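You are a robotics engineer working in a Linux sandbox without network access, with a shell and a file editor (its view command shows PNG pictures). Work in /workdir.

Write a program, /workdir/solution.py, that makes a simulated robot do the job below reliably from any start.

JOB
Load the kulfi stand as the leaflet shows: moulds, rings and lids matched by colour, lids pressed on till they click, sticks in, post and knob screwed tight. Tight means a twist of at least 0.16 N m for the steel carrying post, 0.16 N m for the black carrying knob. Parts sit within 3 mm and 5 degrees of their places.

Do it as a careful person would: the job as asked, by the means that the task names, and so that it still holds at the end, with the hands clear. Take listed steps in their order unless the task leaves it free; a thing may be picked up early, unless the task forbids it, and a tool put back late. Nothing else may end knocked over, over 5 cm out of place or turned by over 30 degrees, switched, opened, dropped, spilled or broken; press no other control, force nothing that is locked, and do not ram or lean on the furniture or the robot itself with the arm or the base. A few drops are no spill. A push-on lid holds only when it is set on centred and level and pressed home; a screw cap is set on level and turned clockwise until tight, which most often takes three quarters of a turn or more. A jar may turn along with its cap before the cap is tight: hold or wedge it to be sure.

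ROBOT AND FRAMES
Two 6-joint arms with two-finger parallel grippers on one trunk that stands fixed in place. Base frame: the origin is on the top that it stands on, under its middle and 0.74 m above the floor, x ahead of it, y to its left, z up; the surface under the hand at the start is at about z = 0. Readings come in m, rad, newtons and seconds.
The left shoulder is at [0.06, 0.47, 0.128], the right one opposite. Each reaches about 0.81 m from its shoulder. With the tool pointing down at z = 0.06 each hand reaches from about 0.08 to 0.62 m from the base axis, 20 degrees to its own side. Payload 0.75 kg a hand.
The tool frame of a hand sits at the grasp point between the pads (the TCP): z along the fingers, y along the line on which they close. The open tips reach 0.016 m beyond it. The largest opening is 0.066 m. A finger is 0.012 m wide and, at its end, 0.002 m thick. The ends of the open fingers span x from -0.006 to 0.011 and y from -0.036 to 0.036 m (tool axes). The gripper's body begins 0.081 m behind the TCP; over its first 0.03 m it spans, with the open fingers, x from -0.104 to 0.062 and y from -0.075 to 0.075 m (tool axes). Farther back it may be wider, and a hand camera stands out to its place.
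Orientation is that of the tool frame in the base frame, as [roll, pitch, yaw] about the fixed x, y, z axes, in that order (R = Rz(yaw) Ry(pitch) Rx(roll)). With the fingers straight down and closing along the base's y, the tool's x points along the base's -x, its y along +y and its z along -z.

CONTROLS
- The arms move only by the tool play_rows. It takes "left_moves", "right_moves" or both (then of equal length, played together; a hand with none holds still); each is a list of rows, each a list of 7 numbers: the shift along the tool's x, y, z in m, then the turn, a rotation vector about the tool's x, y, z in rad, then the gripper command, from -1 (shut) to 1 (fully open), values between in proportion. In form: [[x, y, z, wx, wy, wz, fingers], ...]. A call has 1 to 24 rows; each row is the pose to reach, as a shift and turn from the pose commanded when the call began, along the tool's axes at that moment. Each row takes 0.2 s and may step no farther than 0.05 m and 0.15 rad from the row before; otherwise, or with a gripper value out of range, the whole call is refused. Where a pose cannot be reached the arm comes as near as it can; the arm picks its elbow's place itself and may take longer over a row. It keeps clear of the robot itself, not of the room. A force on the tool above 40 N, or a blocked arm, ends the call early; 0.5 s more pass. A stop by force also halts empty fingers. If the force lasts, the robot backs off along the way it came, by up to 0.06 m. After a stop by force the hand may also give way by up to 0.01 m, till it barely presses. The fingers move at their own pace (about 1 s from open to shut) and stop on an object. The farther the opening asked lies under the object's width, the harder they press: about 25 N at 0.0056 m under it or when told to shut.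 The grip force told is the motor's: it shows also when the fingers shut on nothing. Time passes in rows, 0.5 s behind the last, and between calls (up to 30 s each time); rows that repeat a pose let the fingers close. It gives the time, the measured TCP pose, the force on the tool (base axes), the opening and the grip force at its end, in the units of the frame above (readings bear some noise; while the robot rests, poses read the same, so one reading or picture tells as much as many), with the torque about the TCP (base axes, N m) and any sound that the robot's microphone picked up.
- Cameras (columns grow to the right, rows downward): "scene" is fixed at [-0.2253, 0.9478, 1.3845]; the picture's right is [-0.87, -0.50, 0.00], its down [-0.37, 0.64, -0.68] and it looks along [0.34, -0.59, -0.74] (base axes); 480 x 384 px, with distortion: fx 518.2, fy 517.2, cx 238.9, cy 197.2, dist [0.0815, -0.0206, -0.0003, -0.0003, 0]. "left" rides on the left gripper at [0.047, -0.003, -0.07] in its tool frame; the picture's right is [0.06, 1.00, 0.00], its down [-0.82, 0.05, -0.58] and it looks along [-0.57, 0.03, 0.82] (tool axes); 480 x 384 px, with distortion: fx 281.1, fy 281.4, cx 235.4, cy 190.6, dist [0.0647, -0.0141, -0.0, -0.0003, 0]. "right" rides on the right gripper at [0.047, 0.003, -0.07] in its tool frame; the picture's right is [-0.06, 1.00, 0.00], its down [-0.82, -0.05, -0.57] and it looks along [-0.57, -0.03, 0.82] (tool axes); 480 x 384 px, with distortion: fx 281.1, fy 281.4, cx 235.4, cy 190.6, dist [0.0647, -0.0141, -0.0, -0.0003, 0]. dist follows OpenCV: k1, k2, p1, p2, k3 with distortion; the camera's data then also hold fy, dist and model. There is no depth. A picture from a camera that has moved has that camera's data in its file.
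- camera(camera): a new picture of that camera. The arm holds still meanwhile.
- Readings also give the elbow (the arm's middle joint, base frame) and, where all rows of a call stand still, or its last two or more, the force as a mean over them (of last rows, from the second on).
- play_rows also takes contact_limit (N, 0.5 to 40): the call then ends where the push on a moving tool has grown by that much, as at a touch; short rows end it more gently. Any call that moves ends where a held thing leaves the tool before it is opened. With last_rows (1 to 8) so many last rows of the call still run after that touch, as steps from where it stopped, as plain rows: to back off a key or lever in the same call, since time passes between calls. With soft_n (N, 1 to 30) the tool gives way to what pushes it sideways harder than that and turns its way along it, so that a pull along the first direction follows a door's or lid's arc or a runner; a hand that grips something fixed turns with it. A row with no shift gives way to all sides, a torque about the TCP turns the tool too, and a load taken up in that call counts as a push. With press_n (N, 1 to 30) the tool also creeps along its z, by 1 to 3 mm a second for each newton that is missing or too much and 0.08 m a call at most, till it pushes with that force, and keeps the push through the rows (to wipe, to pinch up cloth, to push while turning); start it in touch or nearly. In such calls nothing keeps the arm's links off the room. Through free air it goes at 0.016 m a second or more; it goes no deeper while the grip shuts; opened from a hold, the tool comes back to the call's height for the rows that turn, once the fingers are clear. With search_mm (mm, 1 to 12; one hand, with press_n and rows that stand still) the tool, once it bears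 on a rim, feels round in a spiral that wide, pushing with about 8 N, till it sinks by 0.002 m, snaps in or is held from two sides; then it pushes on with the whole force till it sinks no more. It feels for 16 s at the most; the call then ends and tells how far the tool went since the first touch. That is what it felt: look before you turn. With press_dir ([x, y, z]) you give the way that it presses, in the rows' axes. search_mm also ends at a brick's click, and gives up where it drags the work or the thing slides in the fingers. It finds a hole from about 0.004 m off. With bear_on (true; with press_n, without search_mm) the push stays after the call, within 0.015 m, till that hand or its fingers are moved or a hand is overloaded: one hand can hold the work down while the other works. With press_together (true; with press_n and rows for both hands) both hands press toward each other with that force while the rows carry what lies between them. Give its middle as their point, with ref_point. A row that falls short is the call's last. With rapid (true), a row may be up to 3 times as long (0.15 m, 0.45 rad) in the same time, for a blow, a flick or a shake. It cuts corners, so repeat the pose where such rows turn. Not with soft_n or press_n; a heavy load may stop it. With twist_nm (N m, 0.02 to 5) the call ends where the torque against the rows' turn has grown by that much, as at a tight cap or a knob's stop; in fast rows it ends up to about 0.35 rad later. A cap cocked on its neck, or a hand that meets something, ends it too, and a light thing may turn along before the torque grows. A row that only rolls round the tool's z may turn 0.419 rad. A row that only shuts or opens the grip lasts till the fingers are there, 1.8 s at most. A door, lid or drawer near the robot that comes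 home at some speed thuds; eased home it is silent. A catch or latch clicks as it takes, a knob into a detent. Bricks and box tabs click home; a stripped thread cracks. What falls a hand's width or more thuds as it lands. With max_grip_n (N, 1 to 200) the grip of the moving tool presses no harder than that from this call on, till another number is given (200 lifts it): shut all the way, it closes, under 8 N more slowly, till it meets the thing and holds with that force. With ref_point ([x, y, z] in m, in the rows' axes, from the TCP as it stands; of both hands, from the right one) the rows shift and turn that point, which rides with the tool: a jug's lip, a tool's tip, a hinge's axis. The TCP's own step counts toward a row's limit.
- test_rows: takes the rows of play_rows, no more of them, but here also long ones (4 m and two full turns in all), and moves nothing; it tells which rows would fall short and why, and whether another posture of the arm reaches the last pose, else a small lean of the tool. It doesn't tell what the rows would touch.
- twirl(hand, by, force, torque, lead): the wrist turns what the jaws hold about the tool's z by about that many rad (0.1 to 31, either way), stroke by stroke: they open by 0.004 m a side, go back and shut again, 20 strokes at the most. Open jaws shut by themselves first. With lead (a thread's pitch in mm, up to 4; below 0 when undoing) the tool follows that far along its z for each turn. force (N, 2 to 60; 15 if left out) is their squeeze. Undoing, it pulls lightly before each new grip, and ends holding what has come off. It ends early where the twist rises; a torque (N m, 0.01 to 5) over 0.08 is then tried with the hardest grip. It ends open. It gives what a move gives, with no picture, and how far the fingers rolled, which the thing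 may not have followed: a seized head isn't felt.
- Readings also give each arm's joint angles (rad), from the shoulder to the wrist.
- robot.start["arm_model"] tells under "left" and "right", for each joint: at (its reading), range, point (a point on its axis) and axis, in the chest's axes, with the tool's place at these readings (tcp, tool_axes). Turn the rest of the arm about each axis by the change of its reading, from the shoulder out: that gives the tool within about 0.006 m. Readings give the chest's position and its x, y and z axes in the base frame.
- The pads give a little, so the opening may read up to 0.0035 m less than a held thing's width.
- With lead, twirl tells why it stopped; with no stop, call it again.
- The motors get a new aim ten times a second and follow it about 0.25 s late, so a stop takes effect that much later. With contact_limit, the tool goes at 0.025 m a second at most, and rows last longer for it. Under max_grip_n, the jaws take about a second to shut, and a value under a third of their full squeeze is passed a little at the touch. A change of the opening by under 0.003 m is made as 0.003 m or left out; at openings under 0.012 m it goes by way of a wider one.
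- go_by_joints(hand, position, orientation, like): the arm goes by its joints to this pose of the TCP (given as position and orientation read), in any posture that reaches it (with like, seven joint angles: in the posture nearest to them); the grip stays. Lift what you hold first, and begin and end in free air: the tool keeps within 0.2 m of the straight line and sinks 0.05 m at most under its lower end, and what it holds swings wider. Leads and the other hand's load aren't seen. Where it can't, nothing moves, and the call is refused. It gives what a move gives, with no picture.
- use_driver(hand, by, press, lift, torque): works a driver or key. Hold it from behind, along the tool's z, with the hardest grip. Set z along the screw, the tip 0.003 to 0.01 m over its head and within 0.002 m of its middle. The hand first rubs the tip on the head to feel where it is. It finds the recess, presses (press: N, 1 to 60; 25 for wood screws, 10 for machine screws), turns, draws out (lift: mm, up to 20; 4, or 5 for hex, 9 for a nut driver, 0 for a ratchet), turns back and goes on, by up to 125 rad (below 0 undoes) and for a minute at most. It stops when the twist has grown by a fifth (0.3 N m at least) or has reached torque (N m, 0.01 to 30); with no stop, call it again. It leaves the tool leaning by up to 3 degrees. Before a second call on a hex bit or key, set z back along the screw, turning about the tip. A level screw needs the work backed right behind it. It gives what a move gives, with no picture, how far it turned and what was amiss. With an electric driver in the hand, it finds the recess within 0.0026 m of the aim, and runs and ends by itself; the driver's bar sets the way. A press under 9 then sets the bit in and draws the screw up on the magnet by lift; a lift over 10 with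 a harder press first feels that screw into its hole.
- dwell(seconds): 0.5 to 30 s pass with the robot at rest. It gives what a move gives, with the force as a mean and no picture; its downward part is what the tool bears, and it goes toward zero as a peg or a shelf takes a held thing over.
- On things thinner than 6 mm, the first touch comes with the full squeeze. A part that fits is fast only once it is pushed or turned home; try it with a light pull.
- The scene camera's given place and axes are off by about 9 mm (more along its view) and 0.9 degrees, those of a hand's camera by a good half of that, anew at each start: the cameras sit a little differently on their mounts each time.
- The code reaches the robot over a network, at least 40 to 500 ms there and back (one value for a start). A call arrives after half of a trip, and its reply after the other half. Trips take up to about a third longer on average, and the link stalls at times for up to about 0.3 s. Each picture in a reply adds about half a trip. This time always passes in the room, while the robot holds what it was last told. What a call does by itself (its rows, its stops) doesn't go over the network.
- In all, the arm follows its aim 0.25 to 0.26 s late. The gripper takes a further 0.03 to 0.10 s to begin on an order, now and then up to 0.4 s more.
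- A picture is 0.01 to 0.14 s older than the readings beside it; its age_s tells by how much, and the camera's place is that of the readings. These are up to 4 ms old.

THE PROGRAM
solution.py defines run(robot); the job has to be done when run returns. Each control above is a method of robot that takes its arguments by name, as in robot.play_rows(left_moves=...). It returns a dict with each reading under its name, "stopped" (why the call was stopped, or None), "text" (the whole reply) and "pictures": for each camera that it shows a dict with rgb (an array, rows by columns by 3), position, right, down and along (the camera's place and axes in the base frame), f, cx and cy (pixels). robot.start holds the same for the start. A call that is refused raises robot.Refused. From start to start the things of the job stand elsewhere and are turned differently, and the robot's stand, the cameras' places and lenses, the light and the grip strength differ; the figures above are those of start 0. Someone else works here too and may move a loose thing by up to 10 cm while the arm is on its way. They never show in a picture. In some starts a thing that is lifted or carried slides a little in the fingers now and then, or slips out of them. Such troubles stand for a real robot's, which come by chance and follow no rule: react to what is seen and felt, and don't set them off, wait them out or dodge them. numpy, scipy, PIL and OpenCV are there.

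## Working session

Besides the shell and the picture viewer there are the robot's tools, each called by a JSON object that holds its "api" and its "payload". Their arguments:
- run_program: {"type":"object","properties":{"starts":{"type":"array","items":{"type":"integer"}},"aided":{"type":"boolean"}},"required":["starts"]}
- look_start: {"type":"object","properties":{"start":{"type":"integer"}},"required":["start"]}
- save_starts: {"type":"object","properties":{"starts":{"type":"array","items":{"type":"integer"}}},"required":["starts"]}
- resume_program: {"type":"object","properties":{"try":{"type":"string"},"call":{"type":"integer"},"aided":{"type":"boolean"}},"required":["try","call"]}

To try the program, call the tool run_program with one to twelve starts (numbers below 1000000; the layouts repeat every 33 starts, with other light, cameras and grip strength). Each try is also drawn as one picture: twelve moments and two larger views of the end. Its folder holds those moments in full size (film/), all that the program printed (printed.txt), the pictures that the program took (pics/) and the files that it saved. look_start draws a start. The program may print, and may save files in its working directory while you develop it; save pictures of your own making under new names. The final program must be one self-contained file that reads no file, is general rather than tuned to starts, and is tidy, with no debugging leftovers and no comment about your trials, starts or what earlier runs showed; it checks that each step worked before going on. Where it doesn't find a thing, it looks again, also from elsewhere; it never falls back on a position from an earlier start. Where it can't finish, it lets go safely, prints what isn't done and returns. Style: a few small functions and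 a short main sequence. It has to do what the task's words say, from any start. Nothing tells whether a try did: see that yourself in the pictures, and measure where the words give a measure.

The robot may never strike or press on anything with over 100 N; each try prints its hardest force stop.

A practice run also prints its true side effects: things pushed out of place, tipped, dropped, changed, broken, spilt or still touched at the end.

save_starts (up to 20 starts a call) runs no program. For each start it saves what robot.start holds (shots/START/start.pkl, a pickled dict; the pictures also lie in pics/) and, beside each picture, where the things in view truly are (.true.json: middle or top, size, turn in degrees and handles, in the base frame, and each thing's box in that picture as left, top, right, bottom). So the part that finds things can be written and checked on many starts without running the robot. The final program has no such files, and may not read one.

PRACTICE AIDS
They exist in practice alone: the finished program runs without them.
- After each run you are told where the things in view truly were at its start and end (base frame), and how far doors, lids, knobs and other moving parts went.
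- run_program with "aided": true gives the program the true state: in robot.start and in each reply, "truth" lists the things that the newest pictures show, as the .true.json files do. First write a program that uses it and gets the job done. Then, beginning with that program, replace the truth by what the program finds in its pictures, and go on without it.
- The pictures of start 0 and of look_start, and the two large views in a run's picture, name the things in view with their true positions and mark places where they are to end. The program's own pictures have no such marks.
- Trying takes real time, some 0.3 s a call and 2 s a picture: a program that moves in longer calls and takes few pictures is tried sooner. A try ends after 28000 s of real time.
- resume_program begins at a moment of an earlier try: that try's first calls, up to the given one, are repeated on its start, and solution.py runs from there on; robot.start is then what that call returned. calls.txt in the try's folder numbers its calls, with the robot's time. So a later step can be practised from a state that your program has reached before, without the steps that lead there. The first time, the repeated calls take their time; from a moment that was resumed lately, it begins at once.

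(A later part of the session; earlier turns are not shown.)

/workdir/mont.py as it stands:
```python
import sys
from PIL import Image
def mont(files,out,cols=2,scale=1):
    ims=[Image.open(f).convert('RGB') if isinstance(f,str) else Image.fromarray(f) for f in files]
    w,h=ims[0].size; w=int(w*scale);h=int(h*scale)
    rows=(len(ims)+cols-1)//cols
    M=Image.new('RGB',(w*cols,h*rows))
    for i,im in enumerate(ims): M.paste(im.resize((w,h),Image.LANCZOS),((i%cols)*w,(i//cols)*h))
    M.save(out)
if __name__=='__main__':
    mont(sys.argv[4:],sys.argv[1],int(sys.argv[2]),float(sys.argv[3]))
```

```bash
cd /workdir; cat src/e_parts.py src/f_plan.py src/g_work.py
```

```text
# ---------------------------------------------------------------- the parts and how to find them

def turned(paints, *profile):
    """The cones of a round thing, from its heights and radii in mm."""
    profile = np.array(profile) * 1e-3
    return [Cone(paints, *a, *b) for a, b in zip(profile, profile[1:])]


class Part:
    """A round part; its frame is at the middle of its foot. A probe: a height, two radii, paints, and if they show there."""

    usual_lean, held_shape, wobble, stands = 0.2, None, 0.0, True
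    sight = (-0.13, 0, 0.99)  # the line of sight that passes the part when it is held

    def __init__(self, name, host=None, seat=(0, 0, 0)):
        self.name, self.host, self.seat = name, host, pose(seat)
        self.found, self.done = None, False

    @property
    def pose(self):
        return self.host.pose @ self.seat if self.done else self.found

    @property
    def place(self):
        return self.host.pose @ self.seat

    def awkwardness(self, lean):
        return 1.5 * abs(lean - self.usual_lean)

    def point(self, height):
        return apply(self.pose, height * UP)


class Stand(Part):
    height, radius = 0.05, 0.098

    def __init__(self, found):
        super().__init__("stand")
        self.found = found


class Mould(Part):
    height, radius, grip, width, depth, entry = 0.095, 0.0215, 0.077, 0.0415, 0.05, 0.039

    def __init__(self, colour, stand):
        super().__init__(colour + " mould", stand, RING_PLACES[colour] + 0.0085 * UP)
        self.colour, paints = colour, (colour,)
        self.shape = turned(paints, (0, 13), (72, 21.15), (95, 21.05))
        self.shape.append(Cone(paints, 0.0867, 0.0197, 0.095, 0.0195, hole=True))
        self.probes = [(0.091, 0.006, 0.013, ("kulfi",), True), (0.098, 0.018, 0.0225, paints, True),
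                       (0.055, 0, 0.013, (colour, "kulfi"), True)]


class Lid(Part):
    height, radius, grip, width, depth, entry = 0.014, 0.0245, 0.011, 0.049, 0.02, 0.008

    def __init__(self, mould):
        super().__init__(mould.colour + " lid", mould, 0.0867 * UP)
        self.colour, paints = mould.colour, (mould.colour,)
        self.shape = turned(paints, (0, 24.2), (14, 24.5))
        self.probes = [(0.01, 0.014, 0.022, paints, True), (0.012, 0.007, 0.014, paints, True),
                       (0.01, 0.03, 0.036, paints, False)]


class Stick(Part):
    height, radius, grip, width, depth, entry = 0.089, 0.0075, 0.071, 0.0128, 0.035, 0.052
    wobble, stands = 0.03, False

    def __init__(self, lid):
        super().__init__(lid.colour + " mould's stick", lid, -0.038 * UP)
        self.shape = turned(("white",), (52, 7.5), (56, 7.5), (56.1, 6.4), (86, 6.4), (89, 4.5))
        self.probes = [(0.091, 0, 0.004, ("white",), True), (0.065, 0, 0.004, ("white",), True),
                       (0.078, 0.018, 0.024, ("white",), False), (0.026, 0.012, 0.024, ("wood",), True)]


class Post(Part):
    height, radius, grip, width, depth, entry = 0.119, 0.0135, 0.094, 0.026, 0.025, 0.016
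    usual_lean, stands = 0.0, False

    def __init__(self, stand):
        super().__init__("post", stand, 0.0524 * UP)
        self.shape = turned(("steel",), (104.5, 13.2), (105, 13.2))
        self.held_shape = (turned(("dull",), (104.5, 13.2), (105, 13.2)) + turned((), (18.7, 12), (18.9, 12))
                           + turned((), (24.2, 6.8), (24.4, 6.8)) + turned(None, (106, 4), (119, 4))
                           + turned(None, (25.5, 6.6), (50, 6.6), (86, 6.6), (86.1, 13.2), (103, 13.2)))
        self.probes = [(0.111, 0, 0.011, ("steel",), True), (0.111, 0.019, 0.025, ("steel",), False),
                       (0.026, 0.015, 0.03, ("wood",), True), (0.026, 0.056, 0.065, ("wood",), False)]


class Knob(Part):
    height, radius, grip, width, depth, entry = 0.022, 0.017, 0.011, 0.033, 0.02, 0.014
    usual_lean = 0.0

    def __init__(self, post):
        super().__init__("knob", post, 0.105 * UP)
        self.shape = turned(("black", "grey"), (0, 16.5), (22, 16.5))
        self.probes = [(0.018, 0, 0.015, ("black", "grey"), True), (0.015, 0.026, 0.033, ("table", "wood"), True),
                       (0.015, 0.024, 0.03, ("black", "grey"), False)]


def likely_places(part, views, centre, half):
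    """The places where the views best match the part's probes, with their scores, best first."""
    floor, total, seen = floor_grid(centre, half, 0), 0, 0
    for view in views:
        match, shown = 1, 1
        for height, inner, outer, paints, wanted in part.probes:
            pixels = view.project(floor + height * UP)
            share = cv2.filter2D(sample(view.mask(*paints), pixels), -1, band(inner, outer))
            match, shown = match * (share if wanted else 1 - share), shown * sample(view.clear, pixels)
        weight = cv2.erode(shown, np.ones((9, 9))) * norm(floor - view.camera[:3, 3]) ** -4
        total, seen = total + weight * match, seen + weight
    score = (total / (seen + 8)).astype(np.float32)
    peaks = (score == cv2.dilate(score, np.ones((15, 15)))) & (score > 0.05)
    order = np.argsort(-score[peaks])
    return list(zip(floor[peaks][order], score[peaks][order]))


# ---------------------------------------------------------------- room for the hand

PAD = np.array([0.003, 0.0, 0.008])  # the point between the pads that is set on a part's axis
BACK = pose((0, 0, -0.06))  # from a grasp to the look before it
FIXTURES = [(-0.01, 0, 0.06, 0.5)]  # the camera mast: x, y, radius, top


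def hand_points(opening):
    """Points on the fingers and on the gripper's body, in the tool frame."""
    share = np.linspace(0, 1, 12)[:, None, None]
    tip = np.array([(x, y, 0.016) for x in (-0.004, 0.009) for y in (0, 0.003)])
    root = np.array([(x, y, -0.081) for x in (-0.03, 0.035) for y in (0.004, 0.042)])
    finger = (tip + share * (root - tip)).reshape(-1, 3) + [0, opening / 2, 0]
    across = np.linspace(-0.075, 0.075, 13)
    body = [(x, y, -0.081) for x in np.linspace(-0.104, 0.062, 14) for y in across]
    flank = [(0.062, y, z) for z in (-0.096, -0.111) for y in across]
    camera = [(x, y, -0.066) for x in (0.04, 0.056) for y in (-0.012, 0, 0.012)]
    return np.vstack([finger, finger * [1, -1, 1], body, flank, camera])


def bulk(arm):
    """Points on the hand and on its load, in the tool frame."""
    if arm.load is None:
        return hand_points(arm.opening)
    rim = arm.load.radius * heading(np.arange(8) * np.pi / 4)
    return np.vstack([hand_points(arm.load.width), apply(arm.held, np.vstack([rim, rim + arm.load.height * UP]))])


def clearance(points, obstacles):
    """The least distance from points to upright cylinders."""
    gap = norm(points[:, None, :2] - obstacles[:, :2]) - obstacles[:, 2]
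    return float(np.maximum(gap, points[:, None, 2] - obstacles[:, 3]).min())


def hold(part, lean, across=PAD[0]):
    """The part's pose in the tool frame when it is gripped with that lean."""
    return inv(tool_pose(part.grip * UP, 0, lean) @ pose((-across, 0, -PAD[2])))


def facing(place, yaw):
    return place @ pose(turn=(0, 0, yaw - np.arctan2(place[1, 0], place[0, 0])))


def holding(place, yaw, held):
    """The tool pose that has the held part at that place."""
    return facing(place, yaw) @ inv(held)


def stance(arm, part, place, held, obstacles, opening):
    """The best way to turn the hand for taking or leaving the part at that place: its cost and yaw."""
    best, points = (np.inf, None), hand_points(opening)
    for turn in sorted(np.arange(-2.4, 2.5, 0.3), key=abs):
        if 0.3 * abs(turn) > best[0]:
            break
        yaw = arm.bearing(place[:3, 3]) + turn
        T = holding(place, yaw, held)
        poses = [T, shifted(T, part.depth * UP), T @ BACK]
        if max(arm.stretch(S) for S in poses) > REACH - 0.006 or not all(map(arm.roomy, poses)):
            continue
        q = arm.solve(T)
        if q is None or any(arm.solve(S, q) is None for S in poses[1:]):
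            continue
        swept = np.vstack([apply(T @ pose((0, 0, -back)), points) for back in (0, 0.02, 0.04, 0.06)])
        room = min(clearance(swept, obstacles), apply(T, points[96:])[:, 2].min() - 0.004)
        cost = 0.3 * abs(turn) + 2 * max(0, 0.3 - abs(q[4])) + 60 * max(0, 0.012 - room) + 600 * max(0, 0.003 - room)
        if cost < best[0]:
            best = cost, yaw
    return best


def hover(arm, T, points, height):
    """T raised till the points are that high, and tilted if the arm cannot reach it otherwise."""
    foot, axis = apply(T, points[apply(T, points)[:, 2].argmin()]), heading(arm.bearing(T[:3, 3]) - np.pi / 2)
    for tilt in sorted(np.arange(-0.8, 1.0, 0.06), key=abs):
        S = pose(foot, tilt * axis) @ pose(-foot) @ T
        S = shifted(S, max(0.0, height - apply(S, points)[:, 2].min()) * UP)
        if arm.stretch(S) < REACH and arm.roomy(S) and arm.solve(S) is not None:
            return S
    raise Trouble(f"the {arm.name} arm cannot reach over there")


def crossing(arm, start, goal, points, height, splits=2):
    """A swing from joints to joints, bent upward where it would dip."""
    path = arm.swing(goal, start)
    poses = [arm.forward(q + arm.errors[:6])[0] for q in path]
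    if splits and min(apply(T, points)[:, 2].min() for T in poses) < height - 0.01:
        middle = arm.solve(hover(arm, poses[len(poses) // 2], points, height + 0.005))
        return crossing(arm, start, middle, points, height, splits - 1) + crossing(arm, middle, goal, points, height, splits - 1)
    return path


def travel(arm, T, height):
    """Goes to T by way of a height that clears everything."""
    points, path = bulk(arm), [arm.joints()]
    if apply(arm.tool(), points)[:, 2].min() < height - 0.01:
        path += arm.line(hover(arm, arm.tool(), points, height), 0.03) or []
    above = hover(arm, T, points, height)
    path += crossing(arm, path[-1], arm.solve(above), points, height)
    down = [] if np.allclose(above, T) else arm.line(T, 0.025, path[-1])
    if arm.follow(None if down is None else path[1:] + down):
        raise Trouble(f"the {arm.name} hand met something or lost its load")


def overview(arm, point, height, ray=(-0.24, 0, 0.97), lean=0.0, turn=0.0, distance=0.16):
    """A pose from which the point shows along that ray, with the hand and its load above that height."""
    for change, share in itertools.product(sorted(np.arange(-0.7, 1.1, 0.07), key=abs), (1, 0.5, 0)):
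        T = eye_on(arm, point, distance, turn * share, lean + change, ray=ray)
        back = -T[:3, :3] @ ray
        T = shifted(T, back * max(0.0, height - apply(T, bulk(arm))[:, 2].min()) / max(back[2], 0.1))
        if arm.stretch(T) < REACH - 0.005 and arm.roomy(T) and arm.solve(T) is not None:
            return T
    raise Trouble(f"the {arm.name} arm cannot look there")


# ---------------------------------------------------------------- the table and what stands on it

class Table:
    """The stand, the parts, and where they were last seen."""

    def __init__(self, arms):
        self.left, self.right = self.arms = arms
        self.stand = Stand(None)
        self.moulds = [Mould(colour, self.stand) for colour in COLOURS]
        self.lids = [Lid(mould) for mould in self.moulds]
        self.sticks = [Stick(lid) for lid in self.lids]
        self.post = Post(self.stand)
        self.knob = Knob(self.post)
        self.parts = [*self.moulds, *self.lids, *self.sticks, self.post, self.knob]
        self.blocks, self.bare, self.busy = {}, {}, None

    def arm_for(self, part):
        return self.right if isinstance(part, (Lid, Stick)) else self.left

    def obstacles(self, *but):
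        things = [thing for thing in (self.stand, *self.parts) if thing.pose is not None and thing not in but]
        feet = [(*arm.shoulder[:2], radius, top) for arm in self.arms for radius, top in ((0.1, 0.025), (0.065, 0.16))]
        return np.vstack([FIXTURES, feet, *self.blocks.values(),
                          [(*thing.point(thing.height)[:2], thing.radius, thing.point(thing.height)[2]) for thing in things]])

    def safe_height(self):
        return max([0.125] + [part.point(part.height)[2] for part in self.parts if part.done]) + 0.025

    def go(self, arm, T):
        """Takes that hand to T, once the other is out of the way."""
        if self.busy not in (None, arm):
            travel(self.busy, parked(self.busy), self.safe_height())
        self.busy = arm
        travel(arm, T, self.safe_height())

    def survey(self, arm, shift=0.0):
        """Looks over the arm's half of the table and notes where its parts, the wooden blocks and free room are."""
        views = []
        for radius, bearings in ((0.17, (1.8, 1.1, 0.4)), (0.36, (0.1, 0.65, 1.2, 1.7)), (0.54, (1.35, 0.85, 0.35))):
            for bearing in bearings:
                spot = arm.shoulder * [1, 1, 0] + radius * heading(-arm.side * (bearing + shift))
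                self.go(arm, overview(arm, spot, self.safe_height(), lean=(radius - 0.45) * 0.9, distance=0.38))
                views.append(arm.look())
        centre = (0.25, 0.25 * arm.side)
        wanted = [part for part in self.parts if self.arm_for(part) is arm and not part.done]
        sticks = [part for part in wanted if isinstance(part, Stick)]
        for group in [[part] for part in wanted if part not in sticks] + [sticks] * bool(sticks):
            places = [(place, score) for place, score in likely_places(group[0], views, centre, 0.39)
                      if norm(place - self.stand.point(0)) > self.stand.radius]
            note("survey", group[0].name, [(p[:2].round(3).tolist(), round(float(s), 2)) for p, s in places[:len(group) + 1]])
            for part, (place, _) in itertools.zip_longest(group, places[:len(group)], fillvalue=(None, 0)):
                part.found = None if place is None else pose(place)
        self.blocks[arm.name] = np.array([(x, y, 0.01, 0.032) for x, y, _ in painted(views, centre, "wood", 0.028, 0)]).reshape(-1, 4)
        self.bare[arm.name] = painted(views, centre, "table", 0, 0.05)
        return views

    def free_spot(self, arm, part):
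        """A bare place in easy reach, as far as can be from everything."""
        spots = self.bare[arm.name]
        reach, obstacles = norm(spots[:, :2] - arm.shoulder[:2]), self.obstacles(part)
        scores = [min(clearance(spot[None], obstacles), 0.1) - 0.5 * max(0, abs(r - 0.35) - 0.05) for spot, r in zip(spots, reach)]
        if not scores:
            raise Trouble("no free room on the table")
        return pose(spots[np.argmax(scores)])

    def fit_stand(self, view, start):
        shape = RINGS[::2] + [Cone(cone.paints, cone.z0, cone.r0, cone.z1, cone.r1, at=apply(inv(self.stand.pose), part.point(0)))
                              for part in self.moulds + self.lids if part.done for cone in part.shape if not cone.hole]
        fit = Fit([view], shape, start, np.array([0.004, 0.004, 0.0003, 0.001, 0.001, 0.04]))
        note("stand", fit.count, round(fit.share, 2), (fit.change * 1e3).round(1), fit.pose[:3, 3])
        return fit

    def see_stand(self, view):
        """Brings the stand's pose up to date; tells whether it shows about where it was."""
        level = facing(pose(self.stand.point(0) * [1, 1, 0]), np.arctan2(self.stand.pose[1, 0], self.stand.pose[0, 0]))
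        fit = self.fit_stand(view, level)
        if fit.count > 50 and fit.share > 0.25:
            self.stand.found = fit.pose
        return self.stand.found is fit.pose


def painted(views, centre, paint, height, margin):
    """Points of the table over which, at that height and for a margin around, the paint shows."""
    grid = floor_grid(centre, 0.39, height)[::4, ::4]
    hits, shown = (sum(sample(image(view), view.project(grid)) for view in views)
                   for image in (lambda view: view.mask(paint), lambda view: view.clear))
    size = 2 * int(margin / (4 * CELL)) + 1
    return grid[cv2.erode((hits > 0.5 * shown + 0.2).astype(np.uint8), np.ones((size, size))) > 0]


def parked(arm):
    place = arm.shoulder * [1, 1, 0] + [0.3, 0.04 * arm.side, 0.27]
    return tool_pose(place, arm.bearing(place), 0.15)
```

```bash
cd /workdir; cat src/h_carry.py src/i_put.py src/dev.py ex/full.py
```

```text
# ---------------------------------------------------------------- taking and carrying

def measure(part, views, start, shift=0.004, tilt=0.0):
    """The part's pose near start, or None if it does not show there."""
    fit = Fit(views, part.shape, start, np.array([shift, shift, 0.003, tilt, tilt, 0]), (12, 8, 5, 3, 2), part.grip)
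    note("measure", part.name, fit.count, round(fit.share, 2), (fit.change * 1e3).round(1), fit.pose[:3, 3])
    return fit.pose if fit.share > 0.35 and fit.count > 12 else None


def gripping(arm, part):
    return -0.006 < arm.value("width") - part.width < 0.003


def check_grip(arm, view):
    """Measures how the load sits in the fingers now; gives how far its foot has shifted."""
    part, before = arm.load, arm.held
    if not gripping(arm, part):
        raise Trouble("it has left the fingers")
    play = np.array([0.004, 0.002, 0.004, 0.02, 0.06, 0])
    fit = max((Fit([view], part.held_shape or part.shape, shifted(view.tool @ before, -slid * UP), play, (9, 6, 4, 3, 2), part.grip)
               for slid in (0, -0.005, 0.006, 0.012)), key=lambda fit: fit.count)
    note("in hand", part.name, fit.count, round(fit.share, 2), (untwist(pose(-part.grip*UP)@inv(view.tool@before)@fit.pose@pose(part.grip*UP)) * 1e3).round(1), "w", view.width)
    if fit.share > 0.35:
        arm.held = inv(view.tool) @ fit.pose
    return norm(arm.held[:3, 3] - before[:3, 3])


def locate(table, arm, part):
    """Looks at the part where it was last seen; if it is not there, looks for it."""
    for turn, shift in ((0, None), (0, 0.0), (0.9, None), (0, 0.25), (-0.9, -0.2)):
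        if shift is not None:
            table.survey(arm, shift)
        if part.pose is not None:
            table.go(arm, overview(arm, part.point(part.grip), table.safe_height(), turn=turn))
            view = arm.look()
            seen = measure(part, [view], part.pose, 0.01, part.wobble)
            if seen is not None:
                part.found = seen
                return view
    raise Trouble("it is nowhere to be seen")


def plan(table, arm, part, place):
    """The hold that best suits both taking the part and leaving it at place: cost, hold and the yaw for taking."""
    best = (np.inf, None, None)
    for lean in sorted(np.arange(0, 1.05, 0.05), key=part.awkwardness):
        held, cost = hold(part, lean), part.awkwardness(lean)
        if cost < best[0]:
            cost += stance(arm, part, place, held, table.obstacles(part, part.host), part.width + 0.01)[0]
        if cost < best[0]:
            more, yaw = stance(arm, part, part.pose, held, table.obstacles(part), min(WIDEST, part.width + 0.02))
            if cost + more < best[0]:
                best, chosen = (cost + more, held, yaw), lean
    note("plan", part.name, "cost", best[0], *(() if best[1] is None else ("lean", chosen, "turn", best[2] - arm.bearing(part.pose[:3, 3]))))
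    return best


def take(table, arm, part, held, yaw, views):
    table.go(arm, holding(part.pose, yaw, held) @ BACK)
    seen = measure(part, views + [arm.look()], part.pose, 0.004, part.wobble)
    if seen is None:
        raise Trouble("it has been moved")
    part.found, T = seen, holding(seen, yaw, held)
    arm.move(T @ pose((0, 0, -0.025)))
    arm.settle(T @ pose((0, 0, -0.025)), PAD, 0.0015)
    arm.move(T, 0.007)
    note("at", arm.settle(T, PAD, 0.0013, 3) * 1e3)
    held = inv(arm.tool()) @ facing(seen, yaw)
    note("grip", arm.set_fingers(0), arm.value("finger_force"))
    if not gripping(arm, part):
        let_go(arm, part)
        raise Trouble("the fingers missed it")
    arm.load, arm.held = part, shifted(held, -apply(held, part.grip * UP) * [0, 1, 0])
    arm.move(shifted(arm.tool(), part.depth * UP), 0.012)


def let_go(arm, part):
    """Opens the fingers and draws them back."""
    arm.ease()
    arm.set_fingers(max(part.width + 0.01, arm.value("width") + 0.008))
    arm.load = None
    arm.move(arm.tool() @ BACK, 0.015)


def leaving_yaw(table, arm, place):
    part = arm.load
    cost, yaw = stance(arm, part, place, arm.held, table.obstacles(part, part.host), part.width + 0.01)
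    if yaw is None:
        raise Trouble("its place is out of reach")
    note("leave", cost, yaw - arm.bearing(place[:3, 3]))
    return yaw


def set_down(table, arm):
    """Stands the load on a free spot of the table."""
    part = arm.load
    spot = table.free_spot(arm, part)
    yaw = leaving_yaw(table, arm, spot)
    table.go(arm, shifted(holding(spot, yaw, arm.held), 0.04 * UP))
    check_grip(arm, arm.look())
    T = holding(spot, yaw, arm.held)
    arm.move(shifted(T, 0.008 * UP), 0.01)
    arm.sink(shifted(T, -0.002 * UP), arm.held[:3, 3])
    part.found = pose((arm.tool() @ arm.held)[:3, 3] * [1, 1, 0])
    let_go(arm, part)


def fetch(table, arm, part):
    """Picks the part up so that it can go to its place; by way of a free spot if one hold cannot do both."""
    for relay in (True, False):
        arm.opening = min(WIDEST, part.width + 0.02)
        view = locate(table, arm, part)
        direct = plan(table, arm, part, part.place)
        aside = plan(table, arm, part, table.free_spot(arm, part)) if relay and part.stands and direct[0] > 2 else (np.inf,)
        cost, held, yaw = direct if direct[0] <= aside[0] + 1.5 else aside
        if held is None:
            raise Trouble("it is out of reach")
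        take(table, arm, part, held, yaw, [view] * bool(part.wobble))
        if held is direct[1]:
            return
        set_down(table, arm)


def bring(table, arm):
    """Carries the load to just above its place, measuring both; gives the tool pose that has it in place."""
    part = arm.load
    yaw = leaving_yaw(table, arm, part.place)
    lean = lean_of(holding(part.place, yaw, arm.held) @ np.diag([-1, 1, -1, 1]))
    mouth = apply(part.place, part.entry * UP)
    table.go(arm, overview(arm, mouth, table.safe_height(), part.sight, lean, yaw - arm.bearing(mouth)))
    view = arm.look()
    check_grip(arm, view)
    if not table.see_stand(view):
        refind_stand(table, arm)
        raise Trouble("the stand has been moved")
    place = part.place
    if isinstance(part, (Lid, Stick)):
        host = measure(part.host, [view], part.host.pose)
        place = shifted(place, 0 if host is None else (host[:3, 3] - part.host.point(0)) * [1, 1, 0])
    for _ in range(3):
        T = shifted(holding(place, yaw, arm.held), part.entry * UP)
        arm.move(arm.over(T, 0.025))
        arm.move(arm.over(T, 0.009), 0.006)
        if check_grip(arm, arm.look()) < 0.003:
            break
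    T = holding(place, yaw, arm.held)
    note("over", arm.settle(shifted(T, part.entry * UP), arm.held[:3, 3], 0.0007, ahead=True) * 1e3, above(arm, T))
    return T


def above(arm, T):
    """How far the load's foot is from where T has it."""
    return apply(arm.tool(), arm.held[:3, 3]) - apply(T, arm.held[:3, 3])


def refind_stand(table, arm):
    note("REFIND STAND")


# ---------------------------------------------------------------- putting the parts in place

TIGHT = 0.16  # N m
THREAD, PITCH = 0.005, 0.00125 / (2 * np.pi)  # how far post and knob are screwed down, and how far per rad
CLOCKWISE = np.array([0, 0, 0, 0, 0, -1.0])


def confirm(table, arm, part):
    """Looks at the part that was just let go; notes it as done if it sits in its place."""
    view = arm.look()
    table.see_stand(view)
    seen = measure(part, [view], part.place, 0.004, 0.04)
    part.found = part.place if seen is None else seen
    if seen is None or norm(apply(seen, part.grip * UP) - apply(part.place, part.grip * UP)) > 0.004:
        raise Trouble("it does not sit in its place")
    part.done = True


def seat_mould(table, arm, mould, T):
    arm.move(shifted(T, 0.008 * UP), 0.008, touching=True)
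    arm.sink(T, arm.held[:3, 3])
    note("in", above(arm, T) * 1e3, arm.value("contact_force"))
    let_go(arm, mould)
    confirm(table, arm, mould)


def press_till_snap(arm, most, give):
    """Presses harder and harder, till a snap is heard, the hand has sunk by give, or the force is at its most."""
    start = arm.tool()[2, 3]
    for _ in range(int(most / 2.5)):
        if "snap" in arm.sounds or start - arm.tool()[2, 3] > give or arm.press(2.5, 1):
            break
        note("  press", _, start - arm.tool()[2, 3], arm.value("contact_force"))
    return "snap" in arm.sounds


def press_lid(table, arm, lid, T):
    arm.sounds = ""
    arm.sink(shifted(T, 0.002 * UP), arm.held[:3, 3])
    note("in", above(arm, T) * 1e3, arm.value("contact_force"))
    snapped = press_till_snap(arm, 25, above(arm, T)[2] + 0.003)
    let_go(arm, lid)
    if not snapped:
        raise Trouble("it did not click")
    confirm(table, arm, lid)


def enter(arm, T, depth):
    """Lowers the load till its foot is that deep past the mouth of its place; lifts it again if it lands on the rim."""
    goal = arm.load.entry - depth
    for extra in (0, 0.003):
        arm.sink(shifted(T, (goal - extra) * UP), arm.held[:3, 3])
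        note("enter", above(arm, T) * 1e3, arm.value("contact_force"))
        if above(arm, T)[2] < goal + 0.003:
            return
    arm.ease()
    arm.move(shifted(arm.tool(), 0.02 * UP), 0.008)
    raise Trouble("it did not go in")


def push_stick(table, arm, stick, T):
    enter(arm, T, 0.011)
    arm.move(shifted(T, 0.002 * UP), 0.006, touching=True)
    note("in", above(arm, T) * 1e3, arm.value("contact_force"))
    for k in range(4):
        arm.press(2.5, 1); note("  press", above(arm, T) * 1e3, arm.value("contact_force"))
    check_grip(arm, arm.look())
    let_go(arm, stick)
    confirm(table, arm, stick)


def stroke_for(table, arm, part):
    """The least lean that lets the arm turn the part a good way: lean, and the yaws from start to end of a stroke."""
    for lean in np.arange(0, 0.9, 0.05):
        held, middle = hold(part, lean, 0.0015 if lean == 0 else 0.003), arm.bearing(part.place[:3, 3])
        for half in np.arange(2.7 if lean == 0 else 1.2, 0.75, -0.1):
            ends = [shifted(holding(part.place, middle + turn, held), 0.004 * UP) for turn in (half, -half)]
            if all(arm.stretch(T) < REACH and arm.solve(T) is not None for T in ends):
                return lean, middle + np.linspace(half, -half, int(half / 0.11) + 1)
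    return np.inf, None


def grip_in_place(table, arm, part, held, yaw, rise):
    """Closes the fingers on a part that sits on its thread, that far above its place."""
    if not table.see_stand(arm.look()):
        raise Trouble("the stand has been moved")
    T = holding(shifted(part.place, rise * UP), yaw, held)
    arm.move(T, 0.007)
    note("regrip", arm.settle(T, PAD, 0.001, 4) * 1e3)
    arm.set_fingers(0)
    if not gripping(arm, part):
        let_go(arm, part)
        raise Trouble("the fingers missed it")


def tighten(table, arm, part, lean, yaw):
    """Takes a fresh, centred grip and turns on in small steps; tells whether the twist rose well over what is asked."""
    arm.ease()
    arm.set_fingers(part.width + 0.014)
    arm.move(holding(part.place, yaw, hold(part, lean)), 0.01)
    arm.play([arm.aim + 0.04 * CLOCKWISE])
    idle = arm.twist_felt()
    grip_in_place(table, arm, part, hold(part, lean), yaw - 0.04, 0)
    twists = []
    while len(twists) < 14 and max(twists, default=0) < 1.4 * TIGHT and gripping(arm, part):
        arm.play([arm.aim + 0.025 * CLOCKWISE], touching=True)
        twists.append(arm.twist_felt() - idle)
    note("tighten", idle, np.round(twists, 2))
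    return max(twists, default=0) > 1.2 * TIGHT


def screw_tight(table, part):
    """Turns the part down stroke by stroke, with the arm that has to lean less."""
    (lean, yaws), arm = min(((stroke_for(table, arm, part), arm) for arm in table.arms), key=lambda choice: choice[0][0])
    if yaws is None:
        raise Trouble("it is out of reach")
    note("screw", arm.name, lean, yaws[0] - yaws[-1])
    held, turned_by = hold(part, lean, 0.0015 if lean == 0 else 0.003), 0.0
    arm.opening = part.width + 0.014
    middle = holding(part.place, yaws.mean(), held)
    table.go(arm, hover(arm, middle, bulk(arm), part.point(part.height)[2] + 0.01))
    arm.move(shifted(middle, THREAD * UP), 0.01)
    while turned_by < 60:
        rise = max(0.0, THREAD - turned_by * PITCH)
        arm.follow(arc(arm, part, held, yaws[0], rise))
        grip_in_place(table, arm, part, held, yaws[0], rise)
        stopped = arm.follow(arc(arm, part, held, yaws[-1], max(0.0, rise - np.ptp(yaws) * PITCH)), touching=True, twist_nm=0.12)
        turned_by += wrap(yaws.mean() - yaw_of(arm)) + np.ptp(yaws) / 2
        note("stroke", stopped, turned_by, arm.value("torque"), arm.value("contact_force"), arm.value("width"), apply(inv(arm.tool()), apply(part.place, part.grip * UP)) * 1e3)
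        if stopped and tighten(table, arm, part, lean, yaws.mean()):
            let_go(arm, part)
            return
        arm.ease()
        arm.set_fingers(part.width + 0.014)
    let_go(arm, part)
    raise Trouble("it does not get tight")


def yaw_of(arm):
    across = arm.tool()[:3, 1]
    return np.arctan2(-across[0], across[1])


def arc(arm, part, held, yaw, rise):
    """Joints that turn the hand about the part's axis to that yaw, ending that far above its place."""
    middle = arm.bearing(part.place[:3, 3])
    start, path = middle + wrap(yaw_of(arm) - middle), [arm.joints()]
    first = apply(arm.tool(), held[:3, 3])[2] - part.place[2, 3]
    for share in paces(abs(yaw - start) / (0.2 if lean_of(-held) < 0.01 else 0.09)):
        place = shifted(part.place, (first + share * (rise - first)) * UP)
        path.append(arm.solve(holding(place, start + share * (yaw - start), held), path[-1]))
        if path[-1] is None:
            return None
    return path[1:]


def screw_on(table, arm, part, T):
    enter(arm, T, part.entry - THREAD + 0.001)
    let_go(arm, part)
    part.done = True
    screw_tight(table, part)


def load(table, part, put):
    """Brings one part to its place; starts over from what it then sees whenever a step does not work."""
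    arm = table.arm_for(part)
    for _ in range(6):
        try:
            if arm.load is None or not gripping(arm, part):
                arm.load = None
                fetch(table, arm, part)
            return put(table, arm, part, bring(table, arm))
        except Trouble as trouble:
            note(f"TROUBLE {part.name}: {trouble}")
            print(f"{part.name}: {trouble}")
    raise Trouble(f"giving up on the {part.name}")

import pickle, time, os
np.set_printoptions(precision=4, suppress=True, linewidth=220)
NOTES = []
class Logged:
    def __init__(s, robot):
        s.r = robot; s.start = robot.start; s.Refused = robot.Refused; s.log = []; Logged.me = s
    def __getattr__(s, fn):
        def f(**k):
            r = getattr(s.r, fn)(**k)
            s.log.append((fn, k, r))
            extra = {a: b for a, b in r.items() if not (a in s.start or a in ('taken', 'truth') or 'joints allow' in a or 'mean force' in a or 'stops so far' in a or a.startswith('stopped'))}
            if extra or r['stopped']: note('  !', fn, r['stopped'], extra)
            return r
        return f
def note(*a):
    NOTES.append('%4d ' % len(Logged.me.log) + ' '.join(str(round(x, 4) if isinstance(x, float) else x) for x in a))
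def dump(**extra):
    open('notes.txt', 'w').write('\n'.join(NOTES) + '\n')
    pickle.dump((Logged.me.start, Logged.me.log, extra), open('log.pkl', 'wb'))
def truth_of(name):
    for fn, k, r in Logged.me.log[::-1] + [(0, 0, Logged.me.start)]:
        if 'truth' in r: return [t for t in r['truth'] if name in t['name']]

def checkpoint(name, table):
    note('CHECKPOINT', name)
    things = [table.stand] + table.parts
    pickle.dump(dict(calls=len(Logged.me.log), start={k: v for k, v in Logged.me.start.items()}, blocks=table.blocks, bare=table.bare, busy=table.arms.index(table.busy),
        arms=[(a.errors, a.aim, a.opening, a.balance, a.reading) for a in table.arms],
        things=[(t.found, t.done, t.seat) for t in things]), open(f'cp_{name}.pkl', 'wb'))
def restore(robot, path):
    cp = pickle.load(open(path, 'rb'))
    robot.start = cp['start']; Logged.me.readings = [x[4] for x in cp['arms']]
    arms = [Arm(robot, n) for n in ('left', 'right')]
    for a, x in zip(arms, cp['arms']): a.errors, a.aim, a.opening, a.balance, a.reading = x
    table = Table(arms)
    table.blocks, table.bare, table.busy = cp['blocks'], cp['bare'], arms[cp['busy']]
    for t, x in zip([table.stand] + table.parts, cp['things']):
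        t.found, t.done = x[:2]
    return table
RESUME = None
def run(robot):
    robot = Logged(robot)
    try:
        if RESUME: table = restore(robot, RESUME); arms = table.arms
        else:
            arms = [Arm(robot, n) for n in ('left', 'right')]
            table = Table(arms)
            table.stand.found = calibrate(arms)
            table.survey(table.right); table.survey(table.left)
            checkpoint('surveyed', table)
        for name, group, put in (('moulds', table.moulds, seat_mould), ('lids', table.lids, press_lid), ('sticks', table.sticks, push_stick), ('post', [table.post], screw_on), ('knob', [table.knob], screw_on)):
            shoulder = table.arm_for(group[0]).shoulder
            for part in sorted(group, key=lambda part: -norm(part.place[:3, 3] - shoulder)):
                if not part.done: note('=====', part.name); load(table, part, put)
            checkpoint(name, table)
            if name == STOP: break
        table.go(table.busy, parked(table.busy))
    except Trouble as t:
        note('FAILED', t); print('FAILED', t)
    finally:
        dump(errors=[a.errors for a in arms])
STOP = 'lids'
```

```bash
cd /workdir; cat replay.py show.py ov.py; ls runs | tail -8; ls runs/021_start4 runs/021_start18; nproc; free -g
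```

```text
from lib import *
import glob
def load(run):
    d=glob.glob(f'/workdir/runs/{run}*')[0] if '/' not in run else run
    s,log,extra=pickle.load(open(d+'/log.pkl','rb'))
    class Rb: start=s
    Logged(type('X',(),dict(start=s,Refused=Exception)))
    arms=[Arm(Rb,n) for n in ('left','right')]
    if 'errors' in extra:
        for a,e in zip(arms,extra['errors']): a.errors=e
    views={};last=s
    for i,(fn,k,r) in enumerate(log):
        if 'clock' in r: last=r
        if fn=='camera' and k['camera']!='scene':
            a=arms[k['camera']=='right'];a.reading=last
            views[i+1]=View(r['pictures'][a.name],a)
    return s,log,extra,arms,views
from replay import *
from mont import mont
import sys
run=sys.argv[1];s,log,extra,arms,V=load(run);ids=[int(x) for x in sys.argv[2].split(',')]
first=extra.get('first',0)
mont([V[i].lens['rgb'] if i in V else log[i-1][2]['pictures']['scene']['rgb'] for i in ids],'v/a.png',int(sys.argv[3]) if len(sys.argv)>3 else 3,float(sys.argv[4]) if len(sys.argv)>4 else 1)
from replay import *
from mont import mont
def overlay(v,shape,T,box=80,k=3,span=3,centre=None):
    im=cv2.resize(np.clip(v.rgb*1.2,0,255).astype(np.uint8),None,fx=k,fy=k,interpolation=cv2.INTER_CUBIC);eye=apply(inv(T),v.camera[:3,3])
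    P=np.vstack([v.project(apply(T,c.outline(eye)[0])) for c in shape])
    for p in P: cv2.circle(im,tuple(((p+.5)*k).astype(int).tolist()),1,(0,255,255),-1)
    for p in trace(v,shape,T,span)[1]: cv2.circle(im,tuple(((p+.5)*k).astype(int).tolist()),1,(255,0,255),-1)
    h=box;c=np.clip(((P.max(0)+P.min(0))/2 if centre is None else np.array(centre)).astype(int),h,[480-h,384-h])
    return im[(c[1]-h)*k:(c[1]+h)*k,(c[0]-h)*k:(c[0]+h)*k]
015_start4
016_start4
017_start4
018_start4
019_start4
020_start4
021_start18
021_start4
runs/021_start18:
calls.txt
cp_moulds.pkl
cp_surveyed.pkl
film
film.png
log.pkl
notes.txt
pics
printed.txt
solution.py

runs/021_start4:
calls.txt
cp_moulds.pkl
cp_surveyed.pkl
film
film.png
log.pkl
notes.txt
pics
printed.txt
solution.py
2
               total        used        free      shared  buff/cache   available
Mem:               3           0           3           0           0           3
Swap:              0           0           0
```

```bash
cd /workdir; grep -v -e calib -e survey runs/021_start4/notes.txt | tr -s ' ' | cut -c1-200
```

```text
 84 ===== green mould
 86 measure green mould 121 0.95 [-0.1 -0.9 6.4 -0. -0. 0. ] [0.3879 0.2341 0.0064]
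 86 plan green mould cost 0.0089 lean 0.2 turn -0.0
 88 measure green mould 123 0.75 [ 0.1 0.1 0.5 -0. 0. 0. ] [0.388 0.2342 0.0069]
 90 at [ 0.1474 -0.5913 1.8003]
 91 grip 0.0403 23.6
 92 leave 0.0 -0.0
 93 ! play_rows stopped in row 4 (left hand): the held thing left the tool; the commanded pose is now the measured one {}
 93 TROUBLE green mould: the left hand met something or lost its load
 95 measure green mould 120 0.94 [-0.9 -0.7 -0.2 -0. -0. 0. ] [0.3871 0.2335 0.0067]
 95 plan green mould cost 0.0 lean 0.2 turn -0.0
 97 measure green mould 125 0.76 [-0.2 -0.1 -0.2 -0. 0. -0. ] [0.387 0.2334 0.0065]
 101 at [1.4196 0.2809 0.442 ]
 102 grip 0.0399 24.0
 103 leave 0.0 -0.0
 105 in hand green mould 87 0.77 [ 0.2 -0. 0.4 20.5 -6.8 0. ] w 0.0395
 105 stand 71 0.75 [ 0.4 0.5 -0. -0. 0. -1.9] [ 0.2827 0.0408 -0. ]
 108 in hand green mould 90 0.8 [-0. -0. -0. 1.8 0.6 0. ] w 0.0395
 110 over [ 0.2704 -0.5087 -0. ] [ 0.0001 -0.0002 0.0447]
 112 in [-0.82 1.2032 -0.0498] [-3.5 7. 0.4]
 116 stand 73 0.72 [-0.4 -0.4 -0. -0. 0. 1.3] [ 0.2831 0.0412 -0. ]
 116 measure green mould 78 0.47 [ 0.5 -0.4 -0.7 -29.1 -2.9 -0. ] [ 0.3153 -0.0157 0.0078]
 116 ===== yellow mould
 118 measure yellow mould 99 0.77 [-3.5 -0.2 -1.5 0. -0. 0. ] [ 0.0215 0.2888 -0.0015]
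 118 plan yellow mould cost 0.09 lean 0.2 turn -0.0
 120 measure yellow mould 128 0.77 [ 0.3 -0.1 0.3 0. -0. 0. ] [ 0.0219 0.2888 -0.0012]
 122 at [-0.7549 -0.0095 0.8935]
 123 grip 0.0403 23.9
 124 leave 0.09 0.3
 126 in hand yellow mould 81 0.72 [ 1.1 0. 2. -16.7 2.9 0. ] w 0.0403
 126 stand 109 0.57 [ 0.9 -0. -0.1 -0.1 -0. 2.2] [ 0.2822 0.0412 -0.0001]
 129 in hand yellow mould 90 0.8 [-0.1 0. 0.2 -1. -2.6 0. ] w 0.0403
 135 over [ 0.2051 -0.0739 -0. ] [ 0. -0.0006 0.044 ]
 137 in [1.5017 1.1339 2.1401] [-0.4 0.2 1.6]
 141 stand 120 0.66 [-0.5 -0.5 -0.2 0.1 -0.2 -3.4] [ 0.2827 0.0418 -0.0002]
 141 measure yellow mould 73 0.44 [ -0.5 -0.6 -0.7 -43.5 -34.4 0. ] [ 0.2455 -0.0125 0.0077]
 141 ===== blue mould
 143 measure blue mould 162 0.95 [ 7.3 -5.8 -1.3 0. 0. 0. ] [ 0.1103 0.2142 -0.0013]
 143 plan blue mould cost 0.09 lean 0.2 turn -0.0
 145 measure blue mould 127 0.77 [ 0.6 -0.3 -0. 0. -0. 0. ] [ 0.1108 0.2139 -0.0013]
 147 at [-0.1574 0.2284 0.9671]
 148 grip 0.0409 24.2
 149 leave 0.09 -0.3
 151 in hand blue mould 77 0.67 [-0.3 -0.2 2.1 -6.9 3.3 0. ] w 0.0409
 151 stand 87 0.42 [-1.1 1.3 -0.1 -0.1 -0.2 -9.7] [ 0.2837 0.0405 -0.0001]
 154 in hand blue mould 92 0.8 [-0. 0. 0. 0.6 -1. 0. ] w 0.0409
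 159 over [ 0.43 -0.7722 -0. ] [-0.0002 0.0004 0.0418]
 161 in [-1.8233 1.0995 0.649 ] [-0.4 2.2 2.9]
 165 stand 71 0.42 [ 0.7 -0.1 0.1 0. 0.1 11.6] [0.2831 0.0406 0.0001]
 165 measure blue mould 75 0.45 [ 1.4 -0.7 0.7 -38.3 -22.8 0. ] [0.348 0.0431 0.0093]
 165 ===== red mould
 167 measure red mould 120 0.94 [ 1.3 -0.3 6.5 -0. -0. 0. ] [0.3143 0.2497 0.0065]
 167 plan red mould cost 0.0 lean 0.2 turn -0.0
 169 measure red mould 127 0.77 [ 0.2 0.1 0.2 -0. 0. 0. ] [0.3145 0.2498 0.0067]
 172 at [0.2605 1.0106 0.6225]
 173 grip 0.0409 23.8
 174 leave 0.0 -0.0
 176 in hand red mould 81 0.69 [ 0.5 -0. 1.4 11.4 -13.2 0. ] w 0.0409
 176 stand 110 0.34 [ 0.7 -0.9 -0.1 -0.2 0. -1.3] [ 0.2824 0.0416 -0.0001]
 179 in hand red mould 89 0.76 [ 0. 0. 0. -1. -2.1 -0. ] w 0.0409
 183 over [ 0.7842 0.4332 -0. ] [-0.0004 -0.0014 0.0453]
 185 in [0.343 1.5126 2.5172] [-0.1 0.4 1.5]
 189 stand 146 0.49 [-0.6 0. -0.2 -0. -0. 1. ] [ 0.283 0.0415 -0.0002]
 189 measure red mould 71 0.43 [ -0. -0.3 -0.5 -30. -6.1 -0. ] [0.2146 0.0454 0.0078]
 189 ===== orange mould
 191 measure orange mould 165 0.96 [ 0.5 0. 6.6 -0. -0. -0. ] [0.3315 0.328 0.0066]
 191 plan orange mould cost 0.0 lean 0.2 turn -0.0
 193 measure orange mould 138 0.84 [-0. 0.2 0.6 -0. -0. -0. ] [0.3314 0.3282 0.0073]
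 195 at [-0.5678 0.2255 -1.0201]
 196 grip 0.0395 24.0
 197 leave 0.0 -0.0
 199 in hand orange mould 68 0.58 [ 0.1 -0.1 1.3 7.8 -14.5 0. ] w 0.0395
 199 stand 115 0.38 [-0.1 0.3 -0.1 0.1 0.1 -1.1] [ 0.2831 0.0412 -0.0001]
 202 in hand orange mould 85 0.73 [-0. 0. 0.1 1.2 -0.5 -0. ] w 0.0395
 207 over [ 0.5965 -0.1005 -0. ] [-0. -0.0007 0.045 ]
 209 in [-1.1286 1.0502 0.3931] [-1. 1.3 3.6]
 213 stand 118 0.47 [-0.1 -0.1 -0.1 -0.2 0.4 -0.2] [ 0.2831 0.0413 -0.0001]
 213 measure orange mould 88 0.53 [ 1.1 -1.3 1.4 -41.4 -18.7 -0. ] [0.3158 0.104 0.0098]
 213 ===== purple mould
 215 measure purple mould 120 0.94 [ 1.7 -0.8 6.8 -0. -0. 0. ] [0.4047 0.3122 0.0068]
 215 plan purple mould cost 0.2001 lean 0.2 turn -0.0
 217 measure purple mould 107 0.65 [ 0.2 0.4 0.5 -0. 0. 0. ] [0.4049 0.3126 0.0072]
 219 at [ 0.9162 -0.2818 0.6682]
 220 grip 0.0403 24.3
 221 leave 0.1496 -0.0
 223 in hand purple mould 62 0.53 [ 0.1 -0.1 0.8 4.5 -15.6 0. ] w 0.0403
 223 stand 101 0.25 [ 0.4 -0. -0.1 0.1 -0.1 1.5] [ 0.2827 0.0413 -0.0001]
 226 in hand purple mould 88 0.77 [-0.1 0. 0.2 0.5 -2.8 0. ] w 0.0403
 230 over [ 0.2858 -0.284 -0. ] [ 0.0003 -0.0008 0.0458]
 232 in [-0.5203 0.6327 0.3746] [-0.1 0.1 1.6]
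 236 stand 248 0.63 [-0.8 -0.3 -0.2 -0.2 0. -0.1] [ 0.2835 0.0416 -0.0002]
 236 measure purple mould 77 0.47 [ 1.8 -0.4 0.9 -17.7 -46.4 0. ] [0.2453 0.1029 0.0093]
 236 CHECKPOINT moulds
 236 ===== orange lid
 239 measure orange lid 46 0.82 [-0.5 1.4 -1. 0. -0. 0. ] [ 0.2585 -0.1496 -0.001 ]
 239 plan orange lid cost 0.4605 lean 0.35 turn -0.0
 241 measure orange lid 54 0.96 [-0.5 -0.3 1.2 -0. -0. 0. ] [ 0.2579 -0.1499 0.0002]
 244 at [-0.1203 -1.0882 0.3999]
 245 grip 0.0479 23.1
 246 leave 0.2526 -0.0
 248 in hand orange lid 36 0.86 [-1. 1. 0.7 6.2 17.4 -0. ] w 0.0479
 248 stand 30 0.45 [-1.1 0.9 -0.1 0. -0. 38.2] [ 0.2846 0.0407 -0.0001]
 248 REFIND STAND
 248 TROUBLE orange lid: the stand has been moved
 248 leave 0.3007 -0.0
 250 in hand orange lid 37 0.88 [-0. 0. 0. -1. 2.1 0. ] w 0.0479
 250 stand 14 0.29 [ 1.2 1.9 -0.1 0. -0. 6.6] [ 0.2823 0.0397 -0.0001]
 250 REFIND STAND
 250 TROUBLE orange lid: the stand has been moved
 250 leave 0.2977 -0.0
 252 in hand orange lid 35 0.83 [ 0. -0. -0.2 -0.8 -6.8 -0. ] w 0.0479
 252 stand 16 0.33 [ 2. 2.3 -0. 0. -0. 2.4] [ 0.2814 0.0393 -0. ]
 252 REFIND STAND
 252 TROUBLE orange lid: the stand has been moved
 252 leave 0.2989 -0.0
 254 in hand orange lid 36 0.86 [-0. 0. 0.2 -0.5 8.6 0. ] w 0.0479
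 254 stand 19 0.37 [-0.4 1.3 -0.1 0. -0. 34.4] [ 0.2839 0.0403 -0.0001]
 254 REFIND STAND
 254 TROUBLE orange lid: the stand has been moved
 254 leave 0.2988 -0.0
 256 in hand orange lid 35 0.83 [-0. -0. -0.1 -0.3 -4.3 0. ] w 0.0479
 256 stand 20 0.41 [ 1.9 2.1 -0.1 0. -0. 3.7] [ 0.2815 0.0396 -0.0001]
 256 REFIND STAND
 256 TROUBLE orange lid: the stand has been moved
 256 leave 0.2978 -0.0
 258 in hand orange lid 35 0.85 [ 0.1 0. -0. -2.1 2. 0. ] w 0.0479
 258 stand 16 0.38 [ 1.4 2.1 -0.1 0. -0. 5.1] [ 0.2821 0.0396 -0.0001]
 258 REFIND STAND
 258 TROUBLE orange lid: the stand has been moved
 258 FAILED giving up on the orange lid
```

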